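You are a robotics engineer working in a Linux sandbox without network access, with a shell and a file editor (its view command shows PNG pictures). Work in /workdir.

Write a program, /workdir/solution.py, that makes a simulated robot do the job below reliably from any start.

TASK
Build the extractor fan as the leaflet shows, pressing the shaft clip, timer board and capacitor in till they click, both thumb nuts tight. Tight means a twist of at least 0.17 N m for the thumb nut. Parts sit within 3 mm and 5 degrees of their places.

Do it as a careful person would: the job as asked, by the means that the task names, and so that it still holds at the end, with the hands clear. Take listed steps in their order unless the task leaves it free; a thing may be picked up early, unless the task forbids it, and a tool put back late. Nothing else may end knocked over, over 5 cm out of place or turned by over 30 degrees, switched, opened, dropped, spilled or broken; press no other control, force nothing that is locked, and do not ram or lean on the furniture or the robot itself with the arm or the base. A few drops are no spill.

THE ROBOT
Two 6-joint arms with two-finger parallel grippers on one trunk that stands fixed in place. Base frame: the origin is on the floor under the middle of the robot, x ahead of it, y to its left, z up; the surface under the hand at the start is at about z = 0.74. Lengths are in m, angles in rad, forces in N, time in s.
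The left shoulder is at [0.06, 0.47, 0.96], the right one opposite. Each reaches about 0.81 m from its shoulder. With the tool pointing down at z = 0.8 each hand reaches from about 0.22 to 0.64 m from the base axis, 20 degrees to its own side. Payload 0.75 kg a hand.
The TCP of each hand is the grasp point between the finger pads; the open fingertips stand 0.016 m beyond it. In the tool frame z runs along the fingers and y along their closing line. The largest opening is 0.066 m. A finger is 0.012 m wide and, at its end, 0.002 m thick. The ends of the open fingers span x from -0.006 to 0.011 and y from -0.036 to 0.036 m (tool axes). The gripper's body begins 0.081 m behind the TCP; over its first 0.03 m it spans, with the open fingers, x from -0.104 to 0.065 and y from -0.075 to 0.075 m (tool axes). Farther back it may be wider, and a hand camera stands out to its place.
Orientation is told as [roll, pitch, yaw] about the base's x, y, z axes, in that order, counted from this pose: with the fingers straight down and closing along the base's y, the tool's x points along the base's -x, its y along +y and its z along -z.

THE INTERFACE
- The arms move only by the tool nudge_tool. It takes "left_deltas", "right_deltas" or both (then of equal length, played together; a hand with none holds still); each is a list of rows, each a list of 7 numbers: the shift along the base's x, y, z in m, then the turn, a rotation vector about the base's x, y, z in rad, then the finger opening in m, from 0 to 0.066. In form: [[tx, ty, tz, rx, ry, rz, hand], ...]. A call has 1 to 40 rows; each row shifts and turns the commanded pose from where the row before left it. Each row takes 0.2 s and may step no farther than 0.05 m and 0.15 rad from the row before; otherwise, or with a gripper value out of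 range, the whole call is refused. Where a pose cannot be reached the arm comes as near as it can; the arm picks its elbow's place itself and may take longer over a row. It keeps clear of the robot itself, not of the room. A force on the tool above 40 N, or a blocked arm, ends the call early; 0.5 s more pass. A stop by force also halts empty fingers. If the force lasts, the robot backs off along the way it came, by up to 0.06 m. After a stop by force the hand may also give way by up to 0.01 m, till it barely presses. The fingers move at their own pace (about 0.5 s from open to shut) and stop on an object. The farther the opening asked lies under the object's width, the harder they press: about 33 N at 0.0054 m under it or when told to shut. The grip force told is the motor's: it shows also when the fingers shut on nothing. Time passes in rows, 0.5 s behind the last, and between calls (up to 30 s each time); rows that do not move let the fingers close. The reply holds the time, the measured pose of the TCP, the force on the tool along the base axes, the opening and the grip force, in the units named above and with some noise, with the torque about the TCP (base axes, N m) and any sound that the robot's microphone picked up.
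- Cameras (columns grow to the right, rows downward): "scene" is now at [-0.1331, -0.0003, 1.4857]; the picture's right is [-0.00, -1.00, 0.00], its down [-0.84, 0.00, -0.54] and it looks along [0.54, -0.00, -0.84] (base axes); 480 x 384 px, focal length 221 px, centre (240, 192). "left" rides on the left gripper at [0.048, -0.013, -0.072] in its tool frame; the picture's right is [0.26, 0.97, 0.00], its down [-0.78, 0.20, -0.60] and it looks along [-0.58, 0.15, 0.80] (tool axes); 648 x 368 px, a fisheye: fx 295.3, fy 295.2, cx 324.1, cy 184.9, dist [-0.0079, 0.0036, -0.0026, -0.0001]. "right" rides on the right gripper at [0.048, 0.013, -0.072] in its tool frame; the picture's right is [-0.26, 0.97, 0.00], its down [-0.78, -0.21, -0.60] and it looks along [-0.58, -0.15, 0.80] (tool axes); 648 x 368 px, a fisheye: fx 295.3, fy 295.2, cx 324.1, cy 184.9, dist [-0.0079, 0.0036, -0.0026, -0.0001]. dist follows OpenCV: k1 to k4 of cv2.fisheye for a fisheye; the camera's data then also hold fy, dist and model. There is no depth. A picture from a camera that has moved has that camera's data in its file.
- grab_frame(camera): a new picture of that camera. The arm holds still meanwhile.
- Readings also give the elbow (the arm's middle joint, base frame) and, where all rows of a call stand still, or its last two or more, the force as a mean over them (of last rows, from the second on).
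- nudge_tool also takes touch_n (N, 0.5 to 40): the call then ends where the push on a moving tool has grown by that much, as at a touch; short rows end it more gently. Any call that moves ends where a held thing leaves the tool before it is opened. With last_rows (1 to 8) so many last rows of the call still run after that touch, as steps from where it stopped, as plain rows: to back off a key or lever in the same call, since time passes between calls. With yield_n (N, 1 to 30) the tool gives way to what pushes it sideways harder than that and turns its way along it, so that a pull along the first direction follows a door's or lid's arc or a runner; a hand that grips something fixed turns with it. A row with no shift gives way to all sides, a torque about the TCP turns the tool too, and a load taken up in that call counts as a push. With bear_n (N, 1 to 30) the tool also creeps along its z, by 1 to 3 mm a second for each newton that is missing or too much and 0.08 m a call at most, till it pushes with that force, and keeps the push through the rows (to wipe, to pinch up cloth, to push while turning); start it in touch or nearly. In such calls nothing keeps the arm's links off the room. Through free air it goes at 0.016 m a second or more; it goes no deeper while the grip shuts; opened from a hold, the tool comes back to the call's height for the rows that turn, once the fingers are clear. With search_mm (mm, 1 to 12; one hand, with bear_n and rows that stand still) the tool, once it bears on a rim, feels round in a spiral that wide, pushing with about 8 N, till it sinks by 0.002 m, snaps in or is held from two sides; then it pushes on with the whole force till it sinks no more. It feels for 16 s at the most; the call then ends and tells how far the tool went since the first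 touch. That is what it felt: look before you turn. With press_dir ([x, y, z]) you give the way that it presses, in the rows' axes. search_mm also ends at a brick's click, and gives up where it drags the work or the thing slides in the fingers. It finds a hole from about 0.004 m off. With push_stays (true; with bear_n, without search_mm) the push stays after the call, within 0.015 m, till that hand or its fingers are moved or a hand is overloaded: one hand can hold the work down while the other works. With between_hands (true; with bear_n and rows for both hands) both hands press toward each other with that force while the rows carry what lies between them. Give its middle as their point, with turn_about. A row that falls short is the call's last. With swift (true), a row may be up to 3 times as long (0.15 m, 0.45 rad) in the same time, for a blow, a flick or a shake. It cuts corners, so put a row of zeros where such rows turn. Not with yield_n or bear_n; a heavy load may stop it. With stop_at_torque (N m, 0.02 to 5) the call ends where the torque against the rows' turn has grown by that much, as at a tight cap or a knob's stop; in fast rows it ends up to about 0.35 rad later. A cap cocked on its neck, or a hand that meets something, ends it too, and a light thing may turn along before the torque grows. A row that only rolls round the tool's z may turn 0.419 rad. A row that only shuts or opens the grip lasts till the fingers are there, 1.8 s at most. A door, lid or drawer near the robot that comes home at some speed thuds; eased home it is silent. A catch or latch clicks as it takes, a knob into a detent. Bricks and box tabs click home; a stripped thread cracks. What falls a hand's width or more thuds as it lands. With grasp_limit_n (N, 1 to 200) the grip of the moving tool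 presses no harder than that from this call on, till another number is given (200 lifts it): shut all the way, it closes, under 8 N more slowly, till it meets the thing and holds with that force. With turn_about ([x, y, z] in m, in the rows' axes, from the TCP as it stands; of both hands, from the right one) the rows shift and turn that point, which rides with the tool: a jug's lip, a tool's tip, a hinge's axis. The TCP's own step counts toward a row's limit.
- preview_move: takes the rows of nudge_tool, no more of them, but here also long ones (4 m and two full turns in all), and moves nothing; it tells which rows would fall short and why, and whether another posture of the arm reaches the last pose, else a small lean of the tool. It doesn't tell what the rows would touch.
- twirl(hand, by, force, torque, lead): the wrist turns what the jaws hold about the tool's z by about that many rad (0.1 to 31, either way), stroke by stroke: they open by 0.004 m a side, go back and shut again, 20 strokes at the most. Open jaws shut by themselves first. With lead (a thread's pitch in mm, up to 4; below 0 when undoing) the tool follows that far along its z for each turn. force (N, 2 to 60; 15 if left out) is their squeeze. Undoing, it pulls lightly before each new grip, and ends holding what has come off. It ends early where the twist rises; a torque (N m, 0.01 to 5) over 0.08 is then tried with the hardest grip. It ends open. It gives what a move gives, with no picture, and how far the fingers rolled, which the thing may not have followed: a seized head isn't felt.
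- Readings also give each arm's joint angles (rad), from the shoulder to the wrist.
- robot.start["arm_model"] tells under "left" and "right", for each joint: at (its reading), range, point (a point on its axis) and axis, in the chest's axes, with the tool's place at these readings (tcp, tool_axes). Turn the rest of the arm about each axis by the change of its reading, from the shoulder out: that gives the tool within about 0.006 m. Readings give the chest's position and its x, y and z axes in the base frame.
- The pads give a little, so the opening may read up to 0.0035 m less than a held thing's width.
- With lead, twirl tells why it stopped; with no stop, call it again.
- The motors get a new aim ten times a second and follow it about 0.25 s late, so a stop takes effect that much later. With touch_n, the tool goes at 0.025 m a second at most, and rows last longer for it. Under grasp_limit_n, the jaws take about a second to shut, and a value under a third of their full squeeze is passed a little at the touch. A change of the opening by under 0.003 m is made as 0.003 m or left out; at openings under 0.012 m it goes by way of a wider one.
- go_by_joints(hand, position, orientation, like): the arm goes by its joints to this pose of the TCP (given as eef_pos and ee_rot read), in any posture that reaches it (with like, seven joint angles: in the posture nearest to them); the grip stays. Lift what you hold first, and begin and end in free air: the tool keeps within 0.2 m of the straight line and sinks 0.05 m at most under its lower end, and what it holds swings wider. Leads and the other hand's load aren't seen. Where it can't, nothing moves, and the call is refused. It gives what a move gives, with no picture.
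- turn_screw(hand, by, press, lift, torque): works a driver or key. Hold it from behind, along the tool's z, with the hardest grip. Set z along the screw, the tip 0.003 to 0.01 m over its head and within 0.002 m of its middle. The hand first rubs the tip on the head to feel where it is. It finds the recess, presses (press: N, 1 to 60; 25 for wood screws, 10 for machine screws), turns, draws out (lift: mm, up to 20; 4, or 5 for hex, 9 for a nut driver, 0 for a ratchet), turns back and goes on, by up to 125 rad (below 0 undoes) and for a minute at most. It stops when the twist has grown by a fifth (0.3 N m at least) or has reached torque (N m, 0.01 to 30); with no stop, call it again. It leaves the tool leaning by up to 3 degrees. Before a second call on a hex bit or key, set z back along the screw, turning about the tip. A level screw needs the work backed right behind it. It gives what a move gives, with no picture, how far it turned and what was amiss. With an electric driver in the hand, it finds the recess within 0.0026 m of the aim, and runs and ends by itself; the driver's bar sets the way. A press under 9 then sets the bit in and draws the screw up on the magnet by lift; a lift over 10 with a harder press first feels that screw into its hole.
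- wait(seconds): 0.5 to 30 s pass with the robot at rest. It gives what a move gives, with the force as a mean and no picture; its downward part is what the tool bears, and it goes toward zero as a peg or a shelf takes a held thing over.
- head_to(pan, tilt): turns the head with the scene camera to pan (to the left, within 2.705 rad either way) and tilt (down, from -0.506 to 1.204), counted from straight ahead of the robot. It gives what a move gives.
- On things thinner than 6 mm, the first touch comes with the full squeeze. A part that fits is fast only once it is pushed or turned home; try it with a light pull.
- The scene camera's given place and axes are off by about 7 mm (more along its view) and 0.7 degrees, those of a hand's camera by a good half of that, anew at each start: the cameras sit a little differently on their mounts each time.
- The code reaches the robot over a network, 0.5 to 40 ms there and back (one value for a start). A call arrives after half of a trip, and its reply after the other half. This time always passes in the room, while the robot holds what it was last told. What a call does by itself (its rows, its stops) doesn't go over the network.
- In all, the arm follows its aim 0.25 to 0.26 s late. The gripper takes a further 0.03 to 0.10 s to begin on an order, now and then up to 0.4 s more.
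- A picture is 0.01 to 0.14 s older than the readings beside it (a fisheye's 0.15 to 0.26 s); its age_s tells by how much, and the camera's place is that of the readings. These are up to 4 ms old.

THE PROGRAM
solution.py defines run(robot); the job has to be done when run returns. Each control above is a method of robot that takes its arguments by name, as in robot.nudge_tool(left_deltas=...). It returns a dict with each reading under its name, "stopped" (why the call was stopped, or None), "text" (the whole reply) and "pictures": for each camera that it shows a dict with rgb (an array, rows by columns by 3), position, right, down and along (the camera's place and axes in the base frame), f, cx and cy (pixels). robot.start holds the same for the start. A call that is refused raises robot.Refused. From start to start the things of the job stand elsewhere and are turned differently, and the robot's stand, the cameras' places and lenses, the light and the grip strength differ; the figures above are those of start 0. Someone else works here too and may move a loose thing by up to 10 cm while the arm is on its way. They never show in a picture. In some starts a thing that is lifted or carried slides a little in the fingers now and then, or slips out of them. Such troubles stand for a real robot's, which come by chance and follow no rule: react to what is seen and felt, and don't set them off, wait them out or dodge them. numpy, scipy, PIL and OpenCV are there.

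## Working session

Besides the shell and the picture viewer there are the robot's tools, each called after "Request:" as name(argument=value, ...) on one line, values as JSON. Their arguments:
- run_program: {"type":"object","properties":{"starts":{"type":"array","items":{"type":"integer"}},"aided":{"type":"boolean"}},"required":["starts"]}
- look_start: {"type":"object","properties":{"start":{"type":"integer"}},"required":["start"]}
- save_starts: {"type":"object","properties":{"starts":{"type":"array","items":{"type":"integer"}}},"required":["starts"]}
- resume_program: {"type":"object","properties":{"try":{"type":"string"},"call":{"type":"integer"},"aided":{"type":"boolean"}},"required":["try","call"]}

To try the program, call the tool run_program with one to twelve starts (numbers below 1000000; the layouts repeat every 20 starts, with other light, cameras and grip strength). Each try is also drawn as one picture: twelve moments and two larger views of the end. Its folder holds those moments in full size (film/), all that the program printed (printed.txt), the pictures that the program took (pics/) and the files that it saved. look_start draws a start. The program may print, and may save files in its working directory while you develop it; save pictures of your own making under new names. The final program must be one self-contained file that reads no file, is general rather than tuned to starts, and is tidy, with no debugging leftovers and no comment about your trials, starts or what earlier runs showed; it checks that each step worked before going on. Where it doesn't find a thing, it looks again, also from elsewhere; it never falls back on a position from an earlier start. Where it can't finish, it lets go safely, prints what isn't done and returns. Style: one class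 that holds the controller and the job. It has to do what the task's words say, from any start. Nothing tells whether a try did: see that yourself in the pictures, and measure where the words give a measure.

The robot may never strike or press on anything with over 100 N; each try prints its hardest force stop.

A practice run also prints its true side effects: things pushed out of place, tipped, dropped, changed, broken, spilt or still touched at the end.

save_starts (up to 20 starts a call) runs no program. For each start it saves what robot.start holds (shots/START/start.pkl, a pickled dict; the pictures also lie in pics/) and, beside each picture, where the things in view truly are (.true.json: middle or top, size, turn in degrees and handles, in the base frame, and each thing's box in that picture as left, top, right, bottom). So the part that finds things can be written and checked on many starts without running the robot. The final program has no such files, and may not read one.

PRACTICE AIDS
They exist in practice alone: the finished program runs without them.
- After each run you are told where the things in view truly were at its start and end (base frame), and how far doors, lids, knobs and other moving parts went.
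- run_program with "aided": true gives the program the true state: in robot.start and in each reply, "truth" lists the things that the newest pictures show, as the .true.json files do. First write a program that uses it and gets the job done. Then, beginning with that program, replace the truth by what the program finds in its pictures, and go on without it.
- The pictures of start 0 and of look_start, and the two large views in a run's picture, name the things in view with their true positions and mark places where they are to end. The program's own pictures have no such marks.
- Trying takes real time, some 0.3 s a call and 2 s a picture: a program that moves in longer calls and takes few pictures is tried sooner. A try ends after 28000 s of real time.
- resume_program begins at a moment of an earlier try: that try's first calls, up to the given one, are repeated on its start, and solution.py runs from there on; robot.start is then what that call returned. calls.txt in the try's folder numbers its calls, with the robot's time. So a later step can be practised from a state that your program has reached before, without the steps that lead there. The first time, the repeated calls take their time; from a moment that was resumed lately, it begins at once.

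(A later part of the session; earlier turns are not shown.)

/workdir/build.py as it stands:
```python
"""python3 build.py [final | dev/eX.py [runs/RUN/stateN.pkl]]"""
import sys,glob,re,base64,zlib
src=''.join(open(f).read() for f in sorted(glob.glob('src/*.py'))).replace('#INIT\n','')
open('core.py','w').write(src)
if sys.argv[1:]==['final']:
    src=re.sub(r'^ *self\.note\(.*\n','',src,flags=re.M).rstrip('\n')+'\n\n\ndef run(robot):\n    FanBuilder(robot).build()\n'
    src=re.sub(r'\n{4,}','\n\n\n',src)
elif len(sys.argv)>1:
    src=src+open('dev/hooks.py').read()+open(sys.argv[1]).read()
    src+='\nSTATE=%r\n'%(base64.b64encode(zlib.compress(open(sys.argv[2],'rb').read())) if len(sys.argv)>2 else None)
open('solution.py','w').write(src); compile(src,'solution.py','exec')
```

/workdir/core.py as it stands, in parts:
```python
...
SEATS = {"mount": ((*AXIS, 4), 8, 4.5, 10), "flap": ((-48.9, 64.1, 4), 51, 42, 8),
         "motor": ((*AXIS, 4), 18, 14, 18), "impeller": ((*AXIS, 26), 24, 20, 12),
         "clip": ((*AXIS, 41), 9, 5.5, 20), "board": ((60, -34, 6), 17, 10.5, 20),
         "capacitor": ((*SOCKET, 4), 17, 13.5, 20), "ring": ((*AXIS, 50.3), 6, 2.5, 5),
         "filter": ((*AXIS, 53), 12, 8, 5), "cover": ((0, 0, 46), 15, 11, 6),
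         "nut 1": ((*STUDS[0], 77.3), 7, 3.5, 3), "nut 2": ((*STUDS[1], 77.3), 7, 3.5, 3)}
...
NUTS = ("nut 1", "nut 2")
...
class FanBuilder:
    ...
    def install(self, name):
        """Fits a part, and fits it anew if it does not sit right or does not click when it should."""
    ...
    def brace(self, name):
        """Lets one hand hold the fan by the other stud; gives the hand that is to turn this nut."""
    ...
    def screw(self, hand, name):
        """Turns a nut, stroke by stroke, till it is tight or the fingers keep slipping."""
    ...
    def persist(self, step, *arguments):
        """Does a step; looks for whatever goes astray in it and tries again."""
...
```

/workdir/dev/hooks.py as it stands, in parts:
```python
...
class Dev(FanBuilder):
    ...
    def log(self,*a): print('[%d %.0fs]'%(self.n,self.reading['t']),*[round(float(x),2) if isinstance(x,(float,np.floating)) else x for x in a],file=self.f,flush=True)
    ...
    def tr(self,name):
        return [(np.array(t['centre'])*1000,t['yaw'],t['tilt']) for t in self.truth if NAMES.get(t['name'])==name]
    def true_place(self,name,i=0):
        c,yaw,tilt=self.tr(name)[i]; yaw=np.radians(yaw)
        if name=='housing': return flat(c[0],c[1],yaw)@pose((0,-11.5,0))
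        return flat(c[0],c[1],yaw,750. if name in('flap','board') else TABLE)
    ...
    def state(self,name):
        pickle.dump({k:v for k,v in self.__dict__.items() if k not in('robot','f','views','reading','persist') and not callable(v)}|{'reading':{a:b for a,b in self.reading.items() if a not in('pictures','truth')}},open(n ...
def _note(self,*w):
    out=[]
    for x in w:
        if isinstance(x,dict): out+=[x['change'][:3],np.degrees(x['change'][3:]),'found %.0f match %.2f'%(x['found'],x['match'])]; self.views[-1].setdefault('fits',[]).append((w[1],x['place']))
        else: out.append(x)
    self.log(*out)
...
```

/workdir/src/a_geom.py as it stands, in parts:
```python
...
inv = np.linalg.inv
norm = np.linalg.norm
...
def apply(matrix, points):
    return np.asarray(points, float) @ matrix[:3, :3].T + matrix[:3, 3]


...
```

```bash
cd /workdir && cat t92.py; python3 t92.py 2>&1 | tail -75
```

```text
import re,glob,subprocess,numpy as np
rows=subprocess.run('python3 nuts.py 040 045 048',shell=True,capture_output=True,text=True).stdout.splitlines()
out=[]
for l in rows:
    r,k,_,t=l.split()[:4]; L=open(f'runs/{r}/out.txt').read(); S=L[L.index('fasten nut '+k):]
    br=re.search(r'brace (\w+) (\S+) (\S+) (\S+)',S).groups(); pr=re.search(r'pressed nut . (\S+)',S).group(1)
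    T=re.findall(r'turn nut %s (\S+) (\S+) (\S+) (\S+) \[(.*?)\] \[(.*?)\]'%k,S)
    T=[x for x in T if 36<float(x[0])<38]
    if not T: continue
    f=np.mean([[float(a) for a in x[5].split(',')] for x in T],0); d=np.mean([[float(a) for a in x[4].split()] for x in T],0)
    fl=[float(x) for x in re.findall(r'lower \[.*?\] \[.*?, .*?, (.*?)\]',S[:S.index('pressed nut')])]
    out.append((int(t),r,k,br,'press',pr,'maxF',max(fl[-3:]),'w',T[-1][3],f.round(1),d.round(1)))
for o in sorted(out,key=lambda o:o[0]): print(*o)
4 040_start128 1 ('right', '0.23', '0.6', '3.6') press 0.74 maxF 8.68 w 22.0 [-0.3  0.   8.2] [-1.9  2.8 -0.4]
6 048_start1006 1 ('left', '0.23', '0.6', '4.0') press -0.27 maxF 5.28 w 22.0 [ 1.5 -0.8  9.7] [ 0.6 -0.  -0.8]
7 048_start1001 1 ('left', '0.24', '0.39', '3.8') press 0.16 maxF 9.6 w 22.4 [ 0.7 -1.1  5.9] [-2.   0.7 -0.8]
8 048_start1000 1 ('left', '0.24', '0.39', '3.7') press -0.26 maxF 8.5 w 22.1 [ 0.7 -1.1  6.3] [-2.6  0.2 -2.1]
8 048_start1002 1 ('left', '0.24', '0.59', '4.1') press -0.96 maxF 4.29 w 22.1 [ 0.9 -0.2  8.8] [-0.3  0.4  0.5]
8 048_start1008 2 ('left', '0.45', '0.59', '22.0') press -0.51 maxF 8.99 w 22.0 [ 0.8 -0.2  9.5] [-0.   0.9  0.9]
9 045_start131 1 ('left', '0.2', '0.4', '3.7') press -0.48 maxF 2.78 w 22.0 [-1.4  0.3  8.3] [0.6 0.3 0.2]
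9 045_start133 1 ('left', '0.23', '0.59', '4.1') press -2.19 maxF 4.17 w 21.8 [ 0.8 -0.6 10.6] [ 0.3 -1.   0.9]
9 045_start137 2 ('right', '0.14', '0.4', '22.8') press -0.76 maxF 8.04 w 21.9 [-0.3  0.4  7.9] [0.8 1.1 0.2]
9 048_start1014 2 ('left', '0.16', '0.39', '22.6') press 1.0 maxF 4.44 w 22.8 [ 0.3 -0.5  5.5] [-0.2  0.5 -0.4]
10 040_start125 2 ('right', '0.1', '0.4', '22.1') press -1.97 maxF 3.44 w 22.4 [ 0.1 -0.   8.4] [ 0.4 -0.2  0.1]
10 048_start1000 2 ('right', '0.13', '0.4', '22.8') press -1.72 maxF 2.53 w 22.1 [0.  1.9 5. ] [-1.7 -0.3 -0.2]
11 040_start121 1 ('left', '0.24', '0.39', '3.8') press 0.82 maxF 9.65 w 21.8 [0.1 0.6 6.4] [0.1 0.2 0.2]
11 040_start122 2 ('left', '0.49', '0.6', '22.5') press 0.01 maxF 3.9 w 22.7 [-0.  -1.   7.5] [-0.   1.   0.4]
11 040_start135 2 ('left', '0.26', '0.6', '23.1') press -0.38 maxF 7.63 w 22.1 [0.4 0.5 7. ] [-0.2  0.8  0.6]
11 045_start126 2 ('left', '0.17', '0.4', '22.1') press -0.26 maxF 7.47 w 22.7 [0.6 0.3 6.2] [-2.5  0.4  0.8]
11 048_start1004 2 ('right', '0.18', '0.4', '22.6') press -0.49 maxF 4.35 w 22.6 [0.3 1.2 5.4] [ 0.5 -0.4  0.4]
11 048_start1009 1 ('left', '0.09', '0.4', '3.9') press -0.42 maxF 6.8 w 21.9 [0.  0.6 7.3] [-0.3  0.3 -0.2]
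12 040_start121 2 ('right', '0.12', '0.4', '22.8') press 0.17 maxF 7.85 w 22.8 [0.6 1.4 8.8] [-0.3  0.1  0.1]
12 045_start120 1 ('left', '0.23', '0.59', '4.0') press -0.06 maxF 6.95 w 21.7 [ 0.2  0.5 10.2] [-0.1 -0.7  0.3]
12 045_start126 1 ('right', '0.04', '0.4', '3.8') press -1.0 maxF 7.17 w 21.8 [0.4 0.9 8.3] [0.6 1.3 0. ]
12 045_start132 2 ('right', '0.23', '0.4', '22.7') press 0.31 maxF 3.42 w 22.0 [0.3 0.1 7.4] [-0.5 -0.4 -0.8]
12 045_start139 1 ('left', '0.21', '0.4', '4.0') press -0.11 maxF 2.76 w 22.2 [ 0.2 -0.3  7. ] [-1.2  0.3 -0.9]
12 048_start1015 1 ('right', '0.14', '0.41', '4.0') press -0.51 maxF 6.13 w 22.0 [-0.2 -0.6  7.6] [-0.2  0.3 -0.6]
12 048_start1015 2 ('left', '0.24', '0.4', '22.7') press 0.99 maxF 6.78 w 22.0 [0.7 0.3 8. ] [-0.4 -0.2 -0.6]
13 040_start122 1 ('right', '0.39', '0.6', '4.0') press 0.01 maxF 10.78 w 21.8 [0.  0.1 7.3] [-0.   0.4  0. ]
13 040_start128 2 ('left', '0.3', '0.59', '22.7') press -0.49 maxF 4.45 w 21.8 [ 0.3 -0.2  8.9] [ 1.  -1.2 -0.8]
13 040_start130 2 ('left', '0.26', '0.59', '22.6') press 0.49 maxF 8.66 w 21.8 [0.9 0.3 9.6] [-0.9 -0.5 -0.3]
13 045_start123 2 ('right', '0.18', '0.4', '22.9') press -1.47 maxF 8.06 w 22.0 [-0.2 -0.   8.7] [-0.3  1.5  0.3]
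13 045_start127 2 ('right', '0.23', '0.4', '22.3') press -0.92 maxF 7.74 w 21.8 [-0.2  0.5  8.3] [ 0.8  1.4 -0. ]
13 048_start1001 2 ('right', '0.11', '0.4', '22.4') press -2.06 maxF 3.86 w 21.8 [-0.2  0.8  8. ] [-0.3  0.6 -0.5]
13 048_start1003 1 ('left', '0.23', '0.4', '4.0') press -0.23 maxF 7.36 w 22.1 [-0.2  0.4  8.2] [-0.6 -0.3  0.1]
13 048_start1003 2 ('right', '0.17', '0.4', '22.9') press -0.21 maxF 7.59 w 22.3 [0.2 1.6 6. ] [-0.1 -0.1 -0.1]
14 040_start129 1 ('left', '0.07', '0.4', '4.0') press -0.66 maxF 2.68 w 21.8 [ 0.5 -0.3  7.2] [-1.8  0.  -0.2]
14 045_start123 1 ('left', '0.23', '0.4', '4.0') press -1.11 maxF 8.69 w 22.0 [-0.1  0.6  7. ] [-0.   1.5 -0.1]
14 045_start132 1 ('left', '0.23', '0.4', '3.6') press -0.46 maxF 4.8 w 22.0 [ 0.1 -0.8  7.4] [ 0.2  0.6 -0.9]
14 045_start136 1 ('left', '0.2', '0.39', '3.9') press 2.1 maxF 9.12 w 21.9 [0.1 0.4 6.7] [-2.7 -0.6  0.3]
14 045_start139 2 ('right', '0.08', '0.4', '22.7') press -1.78 maxF 1.19 w 22.1 [0.3 1.1 9.2] [ 0.5  0.7 -0.1]
14 048_start1004 1 ('left', '0.22', '0.4', '3.9') press -1.01 maxF 4.81 w 22.9 [ 0.5 -0.7  5.7] [-0.9  0.5 -0. ]
15 040_start123 1 ('left', '0.22', '0.4', '4.0') press -0.41 maxF 4.0 w 22.0 [ 1.1 -1.4  4.7] [ 0.2  0.7 -0.6]
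15 040_start125 1 ('left', '0.23', '0.4', '3.8') press 0.44 maxF 5.92 w 21.9 [ 0.4 -0.   6. ] [-1.3 -0.  -0.5]
15 040_start130 1 ('right', '0.14', '0.4', '3.9') press 0.26 maxF 8.06 w 21.8 [0.6 2.  9. ] [ 0.2 -0.6  0.3]
15 045_start137 1 ('left', '0.21', '0.59', '3.6') press -0.34 maxF 1.26 w 21.9 [-1.2 -0.   8.4] [0.2 0.3 0.2]
16 040_start124 1 ('left', '0.23', '0.6', '4.0') press -0.49 maxF 10.46 w 21.8 [ 1.1 -0.9  9.4] [-1.1  0.1  0.6]
16 045_start131 2 ('right', '0.14', '0.41', '22.6') press 0.58 maxF 5.31 w 22.9 [0.6 0.9 6. ] [-0.6  0.3  0.3]
17 045_start133 2 ('right', '0.27', '0.6', '22.7') press -0.02 maxF 6.14 w 22.8 [0.1 0.7 6.5] [ 0.7 -0.8  0. ]
17 048_start1005 2 ('right', '0.11', '0.4', '22.9') press -0.82 maxF 7.47 w 21.7 [-0.2 -0.3  9.3] [ 0.3 -0.   0.2]
26 048_start1010 2 ('left', '0.22', '0.4', '22.3') press 1.09 maxF 5.15 w 22.0 [0.1 0.  7.2] [ 0.5 -0.2  1.3]
28 048_start1005 1 ('left', '0.24', '0.4', '4.0') press 0.24 maxF 9.58 w 21.7 [0.5 0.9 7.5] [ 0.6 -1.1  1.8]
60 040_start135 1 ('right', '0.14', '0.41', '4.0') press -1.11 maxF 5.05 w 22.3 [0.  1.  6.9] [-3.4  1.2  0.7]
69 040_start124 2 ('right', '0.14', '0.4', '22.6') press -1.25 maxF 1.04 w 21.8 [ 0.1 -0.1  6.1] [-1.3 -0.7 -0.6]
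71 045_start127 1 ('left', '0.16', '0.4', '4.0') press 0.53 maxF 5.23 w 21.8 [ 0.9 -0.6  8. ] [-1.2 -0.   0.6]
84 048_start1009 2 ('right', '0.14', '0.4', '22.6') press 2.71 maxF 4.44 w 22.0 [0.5 0.4 7.1] [ 0.2 -0.9  0.2]
86 040_start129 2 ('right', '0.18', '0.4', '22.3') press -1.45 maxF 5.98 w 21.8 [-0.2 -0.5  9.4] [ 0.1  0.3 -0.2]
86 045_start136 2 ('right', '0.06', '0.4', '22.8') press -0.66 maxF 4.28 w 21.9 [ 0.5 -0.   9.3] [-0.1 -1.4  0.2]
87 048_start1014 1 ('right', '0.05', '0.4', '3.8') press -0.98 maxF 12.94 w 22.8 [-0.4 -0.1  8.6] [ 0.3  1.3 -0. ]
88 048_start1006 2 ('right', '0.14', '0.4', '22.7') press -0.22 maxF 6.04 w 21.7 [-0.2 -0.4  7.7] [-1.2  1.   0.2]
89 048_start1010 1 ('right', '0.13', '0.4', '4.0') press 1.17 maxF 4.84 w 22.7 [-0.2  0.2  8.6] [1.  0.8 0.1]
93 048_start1002 2 ('right', '0.25', '0.6', '22.1') press -0.75 maxF 9.28 w 22.1 [ 0.  -1.3 10.2] [-3.6  0.9  1.6]
97 045_start120 2 ('right', '0.2', '0.4', '22.8') press -0.85 maxF 6.47 w 21.7 [0.3 0.6 7. ] [-0.8 -0.8  0.5]
127 045_start138 1 ('left', '0.25', '0.39', '4.0') press 0.22 maxF 4.02 w 22.9 [-0.4  1.5 10.5] [ 0.5 -0.5 -0.5]
156 045_start138 2 ('right', '0.08', '0.41', '22.9') press -1.31 maxF 3.49 w 21.9 [0.4 1.8 7.2] [-0.8 -1.3 -0.2]
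```

```bash
cd /workdir && cat > dev/e70.py <<'EOF'
def nut_state(b,name):
    for cam in ('left','right'):
        r=b.robot.grab_frame(camera=cam); b.n+=1; b.truth=r.get('truth',[])
        if b.tr('nut') and b.tr('housing'):
            for c,yaw,tilt in b.tr('nut'):
                p=apply(inv(b.true_place('housing')),c)
                if norm(p[:2]-SEATS[name][0][:2])<5: return p,round(yaw-b.tr('housing')[0][1]),b.tr('housing')[0][1]
def watch(b):
    def note(*w):
        _note(b,*w)
        if w[0]=='turn' and (w[2]>36.9 or w[2]<1.2): b.log('   true',nut_state(b,w[1]))
        if w[0]=='brace': b.log('   true0',[nut_state(b,n) for n in NUTS])
    b.note=note
def experiment(b):
    watch(b)
    b.persist(b.find_parts); b.persist(b.place_housing)
    for n in NUTS:
        b.log('===== fasten',n); b.state(f'state{b.n}.pkl'); b.persist(b.fasten,n)
EOF
python3 build.py dev/e70.py
```

```text
(no output)
```

Request:
run_program(starts=[1006,1002], aided=true)

```text
start 1006: the program ran to its end; ended at 1029 s after 540 calls; force stops 0; side effects: none; picture: runs/049_start1006/film.png
truly, at the start (base frame, m): fan housing middle [0.567, 0.04, 0.782], turned 171.0 degrees; draught flap middle [0.361, -0.107, 0.781], turned -80.0 degrees; rubber motor mount middle [0.411, 0.17, 0.748], turned -71.0 degrees; fan motor middle [0.412, -0.002, 0.763], turned -32.0 degrees; blue impeller middle [0.582, 0.3, 0.75], turned 109.0 degrees; grey inlet ring middle [0.404, 0.286, 0.747], turned -178.0 degrees; round lint filter middle [0.365, -0.203, 0.747], turned 11.0 degrees; grille cover middle [0.678, -0.242, 0.76], turned -91.0 degrees; red shaft clip middle [0.708, 0.18, 0.746], turned -160.0 degrees; timer board middle [0.402, -0.099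, 0.779], turned -170.0 degrees; capacitor middle [0.413, -0.285, 0.752], turned -10.0 degrees; thumb nut middle [0.456, 0.426, 0.747], turned -128.0 degrees; thumb nut middle [0.507, -0.131, 0.747], turned 73.0 degrees; small slotted holder middle [0.384, -0.103, 0.756], turned -80.0 degrees
truly, at the end (base frame, m): fan housing middle [0.344, 0.053, 0.782], turned -167.0 degrees; draught flap middle [0.361, -0.107, 0.781], turned -80.0 degrees; rubber motor mount middle [0.453, 0.184, 0.748], turned -63.0 degrees; fan motor middle [0.485, -0.057, 0.763], turned -46.0 degrees; blue impeller middle [0.582, 0.3, 0.75], turned 109.0 degrees; grey inlet ring middle [0.404, 0.286, 0.747], turned -178.0 degrees; round lint filter middle [0.365, -0.203, 0.747], turned 11.0 degrees; grille cover middle [0.678, -0.242, 0.76], turned -91.0 degrees; red shaft clip middle [0.708, 0.18, 0.746], turned -160.0 degrees; timer board middle [0.402, -0.099, 0.779], turned -170.0 degrees; capacitor middle [0.413, -0.285, 0.752], turned -10.0 degrees; thumb nut middle [0.4, 0.14, 0.819], turned -151.0 degrees; thumb nut middle [0.282, -0.011, 0.819], turned 102.0 degrees; small slotted holder middle [0.384, -0.103, 0.756], turned -80.0 degrees

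start 1002: the program ran to its end; ended at 1056 s after 572 calls; force stops 0; side effects: none; picture: runs/049_start1002/film.png
truly, at the start (base frame, m): fan housing middle [0.569, 0.069, 0.782], turned 173.0 degrees; draught flap middle [0.328, -0.082, 0.781], turned -80.0 degrees; rubber motor mount middle [0.421, 0.555, 0.748], turned -167.0 degrees; fan motor middle [0.346, 0.06, 0.763], turned -62.0 degrees; blue impeller middle [0.474, 0.274, 0.75], turned -14.0 degrees; grey inlet ring middle [0.623, 0.284, 0.747], turned -105.0 degrees; round lint filter middle [0.467, -0.237, 0.747], turned 7.0 degrees; grille cover middle [0.608, -0.149, 0.76], turned 92.0 degrees; red shaft clip middle [0.341, 0.226, 0.746], turned 76.0 degrees; timer board middle [0.369, -0.075, 0.779], turned -170.0 degrees; capacitor middle [0.469, -0.134, 0.752], turned 127.0 degrees; thumb nut middle [0.455, 0.368, 0.747], turned -41.0 degrees; thumb nut middle [0.361, 0.391, 0.747], turned 2.0 degrees; small slotted holder middle [0.351, -0.078, 0.756], turned -80.0 degrees
truly, at the end (base frame, m): fan housing middle [0.33, 0.076, 0.782], turned 0.0 degrees; draught flap middle [0.328, -0.082, 0.781], turned -80.0 degrees; rubber motor mount middle [0.421, 0.555, 0.748], turned -167.0 degrees; fan motor middle [0.387, 0.182, 0.763], turned -47.0 degrees; blue impeller middle [0.474, 0.274, 0.75], turned -14.0 degrees; grey inlet ring middle [0.623, 0.284, 0.747], turned -105.0 degrees; round lint filter middle [0.467, -0.237, 0.747], turned 7.0 degrees; grille cover middle [0.608, -0.149, 0.76], turned 92.0 degrees; red shaft clip middle [0.341, 0.226, 0.746], turned 76.0 degrees; timer board middle [0.369, -0.075, 0.779], turned -170.0 degrees; capacitor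 middle [0.469, -0.134, 0.752], turned 127.0 degrees; thumb nut middle [0.405, 0.125, 0.819], turned -128.0 degrees; thumb nut middle [0.255, 0.005, 0.819], turned -59.0 degrees; small slotted holder middle [0.351, -0.078, 0.756], turned -80.0 degrees; leaflet middle [0.829, 0.092, 0.873], turned -94.0 degrees
```

```bash
cd /workdir && for r in 1006 1002; do echo == $r; grep -E "brace|true|=====|turn nut . (3[7-9]|4[0-9]|1\.1 )|tightened" runs/049_start$r/out.txt | cut -c1-130; done
```

```text
== 1006
[159 335s] ===== fasten nut 1
[208 411s] brace left 0.23 0.6 4.0 [-0.11  0.23  0.11]
[211 411s]    true0 [(array([75.3 , 60.69, 84.  ]), 263, -165.0), None]
[230 442s] turn nut 1 1.1 1.1 0.01 22.7 [-0.26 -0.47  0.4 ] [-2.01, 2.11, 9.09]
[231 442s]    true (array([75.04, 59.72, 84.  ]), 202, -165.0)
[334 665s] turn nut 1 37.0 0.4 0.03 21.7 [ 0.3  -0.15 -1.7 ] [-1.14, 0.74, 8.85]
[335 665s]    true (array([74.91, 59.81, 79.  ]), 326, -166.0)
[336 666s] turn nut 1 37.3 0.1 0.03 21.7 [ 0.2   0.05 -1.7 ] [-0.35, 1.01, 8.74]
[337 666s]    true (array([74.91, 59.81, 79.  ]), 309, -166.0)
[338 668s] turn nut 1 37.6 -0.2 0.08 21.7 [ 0.52 -0.14 -1.69] [0.04, 0.92, 9.07]
[339 668s]    true (array([74.91, 59.81, 79.  ]), 291, -166.0)
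[340 670s] turn nut 1 37.9 -0.5 0.18 21.7 [-1.26  1.46 -1.49] [-0.59, 0.48, 8.8]
[341 670s]    true (array([74.91, 59.81, 79.  ]), 275, -166.0)
[342 671s] turn nut 1 38.05 -0.65 0.24 22.0 [-1.36  1.16 -1.48] [-1.0, -0.16, 8.1]
[343 671s]    true (array([74.91, 59.81, 79.  ]), 267, -166.0)
[344 672s] turn nut 1 38.2 -0.8 0.34 22.0 [-3.03  1.46 -1.87] [0.01, 0.88, 8.84]
[345 672s]    true (array([73.83, 60.14, 79.  ]), 265, -167.0)
[349 679s] tightened nut 1 [0.08 0.18 0.24 0.34] 0.34
[349 679s] ===== fasten nut 2
[404 763s] brace right 0.14 0.4 22.5 [ 0.63  0.64 -0.17]
[406 763s]    true0 [(array([74.81, 59.91, 79.  ]), 265, -167.0), (array([-75.11, -60.45,  84.  ]), 15, -167.0)]
[425 798s] turn nut 2 1.1 1.1 -0.04 22.7 [-0.58  0.26 -1.03] [0.18, -0.64, 7.41]
[426 798s]    true (array([-75.38, -59.37,  84.  ]), 311, -166.0)
[523 1014s] turn nut 2 37.0 0.4 0.01 22.7 [-1.69  0.18  0.25] [-0.28, -0.59, 7.11]
[524 1014s]    true (array([-75.38, -59.37,  79.  ]), 56, -166.0)
[525 1015s] turn nut 2 37.3 0.1 0.04 22.7 [-1.49  0.17  0.16] [0.28, -1.09, 6.22]
[526 1015s]    true (array([-75.38, -59.37,  79.  ]), 39, -166.0)
[527 1017s] turn nut 2 37.6 -0.2 -0.0 22.5 [-1.28 -0.1   0.14] [-0.07, -0.71, 6.21]
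[528 1017s]    true (array([-75.38, -59.37,  79.  ]), 31, -166.0)
[529 1018s] turn nut 2 37.9 -0.5 0.22 21.7 [-1.7   0.68  0.16] [-0.35, -0.8, 6.58]
[530 1018s]    true (array([-75.63, -60.34,  79.  ]), 22, -166.0)
[531 1020s] turn nut 2 38.05 -0.65 0.24 22.0 [-1.29  0.38  0.15] [-0.56, -0.22, 8.53]
[532 1020s]    true (array([-75.38, -59.37,  79.  ]), 15, -166.0)
[533 1021s] turn nut 2 38.2 -0.8 0.28 22.2 [-0.5   1.3   0.03] [0.27, -1.21, 8.71]
[534 1021s]    true (array([-75.11, -60.45,  79.  ]), 16, -167.0)
[535 1023s] turn nut 2 38.35 -0.95 0.08 22.0 [0.69 2.41 0.2 ] [0.08, -1.16, 6.54]
[536 1023s]    true (array([-74.14, -60.67,  79.  ]), 15, -167.0)
[540 1029s] tightened nut 2 [0.22 0.24 0.28 0.08] 0.28
== 1002
[134 296s] ===== fasten nut 1
[185 372s] brace right 0.27 0.4 4.1 [ 0.51 -0.27  0.89]
[188 372s]    true0 [(array([74.84, 59.2 , 84.  ]), -72, 1.0), None]
[206 405s] turn nut 1 1.1 1.1 0.03 22.6 [-0.09  0.87 -0.44] [0.96, 0.79, 7.73]
[207 405s]    true (array([74.86, 60.2 , 84.  ]), -135, 1.0)
[308 621s] turn nut 1 37.0 0.4 0.01 22.1 [-0.49 -0.73  0.07] [0.12, 0.03, 6.66]
[309 621s]    true (array([75.84, 59.18, 79.  ]), -23, 1.0)
[310 623s] turn nut 1 37.3 0.1 0.02 22.1 [-0.38 -0.63  0.08] [-0.17, 0.3, 6.74]
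[311 623s]    true (array([75.84, 59.18, 79.  ]), -40, 1.0)
[312 624s] turn nut 1 37.6 -0.2 0.03 22.1 [-0.69 -0.23  0.06] [-0.43, 0.19, 8.26]
[313 624s]    true (array([74.86, 60.2 , 79.  ]), -57, 1.0)
[314 626s] turn nut 1 37.9 -0.5 0.01 22.1 [-0.09 -0.93 -0.22] [0.13, 0.55, 6.9]
[315 626s]    true (array([75.84, 59.18, 79.  ]), -74, 1.0)
[316 627s] turn nut 1 38.2 -0.8 0.02 22.1 [-0.49 -0.03 -0.14] [-0.51, 0.27, 7.88]
[317 627s]    true (array([74.86, 60.2 , 79.  ]), -91, 1.0)
[318 629s] turn nut 1 38.5 -1.1 0.08 22.1 [-0.59  0.27 -0.15] [-0.49, 0.11, 9.5]
[319 629s]    true (array([74.86, 60.2 , 79.  ]), -108, 1.0)
[320 630s] turn nut 1 38.8 -1.4 0.23 22.1 [ 0.82 -1.02 -0.22] [-0.27, 0.38, 8.33]
[321 630s]    true (array([74. , 60.5, 79. ]), -122, 0.0)
[322 632s] turn nut 1 38.95 -1.55 0.25 22.1 [ 0.52 -0.13 -0.33] [-0.64, 1.08, 7.89]
[323 632s]    true (array([75.84, 59.18, 79.  ]), -130, 1.0)
[324 633s] turn nut 1 39.1 -1.7 0.18 22.6 [ 1.83  0.58 -0.23] [-0.49, 0.38, 7.61]
[325 633s]    true (array([75.84, 59.18, 79.  ]), -130, 1.0)
[333 648s] turn nut 1 39.25 2.05 0.19 22.8 [0.41 0.37 0.56] [-0.04, 0.65, 7.25]
[334 648s]    true (array([75. , 60.5, 79. ]), -129, 0.0)
[335 650s] turn nut 1 39.4 1.9 0.14 22.8 [0.62 0.17 0.57] [0.41, 0.15, 6.23]
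[336 650s]    true (array([75. , 60.5, 79. ]), -129, 0.0)
[337 651s] turn nut 1 39.55 1.75 0.03 22.3 [1.4  1.27 0.35] [-0.44, 0.79, 8.31]
[338 651s]    true (array([75. , 60.5, 79. ]), -129, 0.0)
[347 663s] turn nut 1 39.7 2.05 0.24 22.8 [-0.8  -2.34  0.17] [0.5, 0.01, 6.53]
[348 663s]    true (array([74.84, 59.2 , 79.  ]), -130, 1.0)
[349 664s] turn nut 1 39.85 1.9 0.02 22.3 [-2.1  -4.04  0.2 ] [0.07, 0.71, 8.31]
[350 664s]    true (array([74.84, 59.2 , 79.  ]), -130, 1.0)
[354 672s] tightened nut 1 [0.14 0.03 0.24 0.02] 0.25
[354 672s] ===== fasten nut 2
[431 790s] brace left 0.27 0.6 22.1 [0.22 0.24 0.38]
[433 790s]    true0 [(array([74.84, 59.2 , 79.  ]), -130, 1.0), (array([-75.26, -60.2 ,  84.  ]), -59, 1.0)]
[452 821s] turn nut 2 1.1 1.1 0.03 21.8 [ 0.79 -1.96 -1.32] [1.5, -0.97, 11.05]
[453 821s]    true (array([-75.26, -60.2 ,  84.  ]), -122, 1.0)
[557 1040s] turn nut 2 37.0 0.4 0.01 22.1 [-0.31 -1.03 -0.1 ] [2.21, -1.39, 9.75]
[558 1040s]    true (array([-75.25, -59.2 ,  79.  ]), -19, 1.0)
[559 1042s] turn nut 2 37.3 0.1 0.08 22.1 [-0.31 -0.93 -0.09] [1.33, -0.6, 9.79]
[560 1042s]    true (array([-75.25, -59.2 ,  79.  ]), -36, 1.0)
[561 1043s] turn nut 2 37.6 -0.2 0.27 22.1 [-0.4  -0.92 -0.19] [1.53, -1.18, 9.24]
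[562 1043s]    true (array([-75.25, -59.2 ,  79.  ]), -52, 1.0)
[563 1045s] turn nut 2 37.75 -0.35 0.25 22.1 [-0.59 -0.91 -0.17] [1.58, -1.37, 8.81]
[564 1045s]    true (array([-75.25, -59.2 ,  79.  ]), -59, 1.0)
[565 1046s] turn nut 2 37.9 -0.5 0.28 22.6 [-2.08 -0.82 -0.19] [2.6, -0.19, 10.44]
[566 1046s]    true (array([-74. , -60.5,  79. ]), -59, 0.0)
[567 1047s] turn nut 2 38.05 -0.65 0.16 22.3 [-3.68 -0.41 -0.28] [2.03, -0.7, 9.26]
[568 1047s]    true (array([-75. , -59.5,  79. ]), -59, 0.0)
[572 1056s] tightened nut 2 [0.27 0.25 0.28 0.16] 0.28
```

```bash
cd /workdir && sed '/^def experiment/,$d' dev/e70.py > dev/e71.py && cat >> dev/e71.py <<'EOF'
TIGHT,SNUG=0.5,0.5
def experiment(b):
    watch(b)
    n='nut 2'
    b.install(n); hand=b.brace(n); b.state(f'state{b.n}.pkl'); b.screw(hand,n)
    b.state(f'state{b.n}.pkl')
EOF
python3 build.py dev/e71.py runs/048_start1006/state929.pkl
```

```text
(no output)
```

Request:
resume_program(try="048_start1006", call=929, aided=true)

```text
start 1006: the program ran to its end; ended at 1924 s after 222 calls; force stops 0; side effects: wf nut1 is still touched; picture: runs/050_start1006/film.png
truly, at the start (base frame, m): fan housing middle [0.567, 0.04, 0.782], turned 171.0 degrees; draught flap middle [0.361, -0.107, 0.781], turned -80.0 degrees; rubber motor mount middle [0.411, 0.17, 0.748], turned -71.0 degrees; fan motor middle [0.412, -0.002, 0.763], turned -32.0 degrees; blue impeller middle [0.582, 0.3, 0.75], turned 109.0 degrees; grey inlet ring middle [0.404, 0.286, 0.747], turned -178.0 degrees; round lint filter middle [0.365, -0.203, 0.747], turned 11.0 degrees; grille cover middle [0.678, -0.242, 0.76], turned -91.0 degrees; red shaft clip middle [0.708, 0.18, 0.746], turned -160.0 degrees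; timer board middle [0.402, -0.099, 0.779], turned -170.0 degrees; capacitor middle [0.413, -0.285, 0.752], turned -10.0 degrees; thumb nut middle [0.456, 0.426, 0.747], turned -128.0 degrees; thumb nut middle [0.507, -0.131, 0.747], turned 73.0 degrees; small slotted holder middle [0.384, -0.103, 0.756], turned -80.0 degrees
truly, at the end (base frame, m): fan housing middle [0.342, 0.052, 0.782], turned -166.0 degrees; draught flap middle [0.402, 0.013, 0.775], turned -166.0 degrees; grey inlet ring middle [0.361, 0.068, 0.797], turned 156.0 degrees; round lint filter middle [0.361, 0.069, 0.8], turned -35.0 degrees; grille cover middle [0.338, 0.063, 0.806], turned 14.0 degrees; timer board middle [0.267, 0.08, 0.775], turned -165.0 degrees; thumb nut middle [0.397, 0.139, 0.819], turned 161.0 degrees; thumb nut middle [0.281, -0.014, 0.819], turned 98.0 degrees; small slotted holder middle [0.383, -0.103, 0.756], turned -80.0 degrees
```

```bash
cd /workdir && grep -E "brace|true|=====|turn nut . (3[7-9]|4[0-9]|1\.1 )|tightened|lower|pressed" runs/050_start1006/out.txt | cut -c1-130
```

```text
[956 1580s] lower [ 1.18 -0.93  9.49] [0.13, -0.1, 0.4]
[957 1581s] lower [ 0.29 -0.21  5.51] [0.42, -0.45, 0.56]
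[958 1583s] lower [ 0.6  -0.21  2.63] [-2.17, 2.9, 1.42]
[959 1584s] lower [ 0.9  -0.5   2.52] [-1.23, 0.87, 6.35]
[962 1589s] pressed nut 2 0.63 False
[978 1614s] brace right 0.14 0.4 22.7 [0.34 1.08 0.91]
[980 1614s]    true0 [(array([74.91, 59.81, 79.  ]), 258, -166.0), (array([-74.66, -60.58,  84.  ]), -7, -166.0)]
[999 1647s] turn nut 2 1.1 1.1 -0.03 22.0 [1.15 0.37 0.14] [-0.15, -0.61, 8.59]
[1000 1647s]    true (array([-74.41, -59.61,  84.  ]), 291, -166.0)
[1103 1870s] turn nut 2 37.0 0.4 0.01 21.7 [-1.96  0.89 -0.35] [0.98, 1.04, 5.94]
[1104 1870s]    true (array([-74.66, -60.58,  79.  ]), 36, -166.0)
[1105 1872s] turn nut 2 37.3 0.1 0.04 21.7 [-2.28  1.58  0.16] [-0.1, 0.0, 7.45]
[1106 1872s]    true (array([-75.9 , -59.27,  79.  ]), 18, -165.0)
[1107 1874s] turn nut 2 37.6 -0.2 0.01 21.7 [-1.89  1.38 -0.03] [0.67, 0.26, 6.11]
[1108 1874s]    true (array([-74.94, -59.53,  79.  ]), 1, -165.0)
[1109 1875s] turn nut 2 37.9 -0.5 0.07 21.7 [-0.26  0.41 -0.18] [0.92, 0.13, 6.05]
[1110 1875s]    true (array([-75.63, -60.34,  79.  ]), 345, -166.0)
[1111 1877s] turn nut 2 38.2 -0.8 0.26 22.0 [ 0.04  0.61 -0.18] [0.26, 0.39, 6.49]
[1112 1877s]    true (array([-75.63, -60.34,  79.  ]), 331, -166.0)
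[1113 1878s] turn nut 2 38.35 -0.95 0.26 22.2 [ 0.23  1.52 -0.19] [-0.28, 0.05, 7.15]
[1114 1878s]    true (array([-75.63, -60.34,  79.  ]), 328, -166.0)
[1115 1880s] turn nut 2 38.5 -1.1 0.1 22.0 [ 1.2   3.13 -0.21] [-0.49, 0.07, 6.93]
[1116 1880s]    true (array([-75.63, -60.34,  79.  ]), 328, -166.0)
[1123 1893s] turn nut 2 38.65 2.05 0.18 22.7 [-0.73  0.85 -0.52] [0.02, 0.1, 5.93]
[1124 1893s]    true (array([-74.66, -60.58,  79.  ]), 328, -166.0)
[1125 1895s] turn nut 2 38.8 1.9 0.1 22.5 [-0.33  1.24 -0.61] [0.17, -0.07, 6.71]
[1126 1895s]    true (array([-74.66, -60.58,  79.  ]), 328, -166.0)
[1135 1907s] turn nut 2 38.95 2.05 0.17 22.5 [-0.99 -2.65  0.19] [0.15, 1.06, 6.91]
[1136 1907s]    true (array([-75.63, -60.34,  79.  ]), 327, -166.0)
[1137 1908s] turn nut 2 39.1 1.9 0.04 21.5 [-2.98 -3.96  0.22] [0.7, 1.21, 5.67]
[1138 1908s]    true (array([-74.41, -59.61,  79.  ]), 327, -166.0)
[1145 1918s] turn nut 2 39.25 2.05 0.16 22.7 [-0.94  0.52 -0.49] [0.7, 0.84, 6.64]
[1146 1918s]    true (array([-74.41, -59.61,  79.  ]), 327, -166.0)
[1147 1919s] turn nut 2 39.4 1.9 0.06 22.5 [-0.94  0.51 -0.28] [0.53, 0.26, 7.44]
[1148 1919s]    true (array([-74.41, -59.61,  79.  ]), 327, -166.0)
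```

```bash
cd /workdir && cat > t93.py <<'EOF'
import re
for r,k,t in [('040_start135',1,60),('040_start124',2,69),('045_start127',1,71),('048_start1009',2,84),('040_start129',2,86),('045_start136',2,86),('048_start1014',1,87),('048_start1006',2,88),('048_start1010',1,89),('048_start1002',2,93),('045_start120',2,97),('045_start138',1,127),('045_start138',2,156),('048_start1010',2,26),('048_start1005',1,28),('048_start1005',2,17),('048_start1004',1,14),('048_start1003',1,13),('048_start1003',2,13),('048_start1000',1,8),('048_start1000',2,10)]:
    L=open(f'runs/{r}/out.txt').read()
    T=[(float(a),float(b),float(w)) for a,b,w in re.findall(r'turn nut %d (\S+) \S+ (\S+) (\S+)'%k,L)]
    print(r,k,t,' '.join('%.2f:%d'%(a,round(b*100)) for a,b,w in T if a>36.8))
EOF
python3 t93.py
```

```text
040_start135 1 60 37.00:3 37.30:1 37.60:6 37.90:27 38.05:25 38.20:23 38.35:6
040_start124 2 69 37.00:3 37.30:7 37.60:2 37.90:2 38.20:6 38.50:4 38.80:18 38.95:27 39.10:27 39.25:23 39.40:5
045_start127 1 71 37.00:1 37.30:3 37.60:5 37.90:3 38.20:6 38.50:7 38.80:20 38.95:18 39.10:15 39.25:23 39.40:12 39.55:30
048_start1009 2 84 37.00:7 37.30:4 37.60:2 37.90:8 38.20:10 38.50:10 38.80:19 38.95:16 39.10:23 39.25:26 39.40:23 39.55:25 39.60:31
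040_start129 2 86 37.00:2 37.30:1 37.60:5 37.90:7 38.20:13 38.50:19 38.65:19 38.80:18 38.95:22 39.10:25 39.25:27 39.40:32
045_start136 2 86 37.00:3 37.30:-2 37.60:0 37.90:6 38.20:11 38.50:20 38.65:16 38.80:22 38.95:18 39.10:19 39.25:24 39.40:25 39.55:25 39.60:23
048_start1014 1 87 37.00:4 37.30:4 37.60:10 37.90:8 38.20:9 38.50:16 38.65:17 38.80:21 38.95:18 39.10:18 39.25:21 39.40:21 39.55:26 39.60:25 39.75:26 39.90:19
048_start1006 2 88 37.00:1 37.30:1 37.60:8 37.90:5 38.20:14 38.35:17 38.50:21 38.65:23 38.80:21 38.95:26 39.10:21 39.25:27 39.40:32
048_start1010 1 89 37.00:1 37.30:1 37.60:6 37.90:11 38.20:8 38.50:16 38.65:20 38.80:15 38.95:17 39.10:8 39.25:8 39.40:3 39.55:22 39.70:18 39.85:5 40.00:2 40.15:-13 40.30:21 40.45:21 40.60:26 40.75:18 40.90:20 41.05:14 41.20:3 41.35:18 41.50:15 41.65:10 41.80:27 41.95:2
048_start1002 2 93 37.10:7 37.40:6 37.70:7 38.00:10 38.30:14 38.45:11 38.50:12 38.65:14 38.80:16 38.95:20 39.10:22 39.25:20 39.40:14 39.55:21 39.70:27 39.85:30
045_start120 2 97 37.00:7 37.30:9 37.60:9 37.90:8 38.20:8 38.50:16 38.65:16 38.80:22 38.95:24 39.10:21 39.25:23 39.40:23 39.55:30
045_start138 1 127 37.00:0 37.30:1 37.60:3 37.90:3 38.20:-1 38.50:3 38.80:2 39.10:4 39.40:11 39.60:8 39.90:24 40.05:20 40.20:7 40.35:14 40.50:18 40.65:9 40.80:12 40.95:20 41.10:14 41.25:5 41.40:13 41.55:-7 41.70:-10 41.85:3 42.00:-5 42.15:13 42.30:13 42.45:10 42.60:25 42.75:18 42.90:16 43.05:21 43.20:15 43.35:27 43.50:9
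045_start138 2 156 37.00:-2 37.30:-1 37.60:4 37.90:1 38.20:4 38.50:1 38.80:6 39.10:7 39.40:10 39.60:16 39.75:11 39.90:9 40.05:17 40.20:19 40.35:20 40.50:24 40.65:27 40.80:20 40.95:2 41.10:2 41.25:25 41.40:28
048_start1010 2 26 37.00:1 37.30:0 37.60:3 37.90:16 38.05:27 38.20:26 38.35:2 38.50:10 38.65:13 38.80:25 38.95:17
048_start1005 1 28 37.00:6 37.30:3 37.60:8 37.90:25 38.05:26 38.20:14 38.35:9 38.50:30
048_start1005 2 17 37.00:1 37.30:2 37.60:3 37.90:20 38.05:25 38.20:37
048_start1004 1 14 37.00:4 37.30:1 37.60:7 37.90:17 38.05:7 38.20:0 38.35:7 38.50:20 38.65:20 38.80:10 38.95:5 39.10:38
048_start1003 1 13 37.00:5 37.30:8 37.60:13 37.90:27 38.05:26 38.20:11 38.35:23 38.50:26 38.65:22 38.80:18
048_start1003 2 13 37.00:5 37.30:4 37.60:15 37.75:23 37.90:26 38.05:25 38.20:8
048_start1000 1 8 37.00:6 37.30:1 37.60:8 37.90:29
048_start1000 2 10 37.00:3 37.30:2 37.60:12 37.90:11 38.20:22 38.35:23 38.50:7 38.65:21 38.80:12 38.95:19 39.10:2 39.25:19 39.40:15 39.55:4 39.70:17 39.85:5 40.00:20 40.15:9 40.30:23 40.45:13
```

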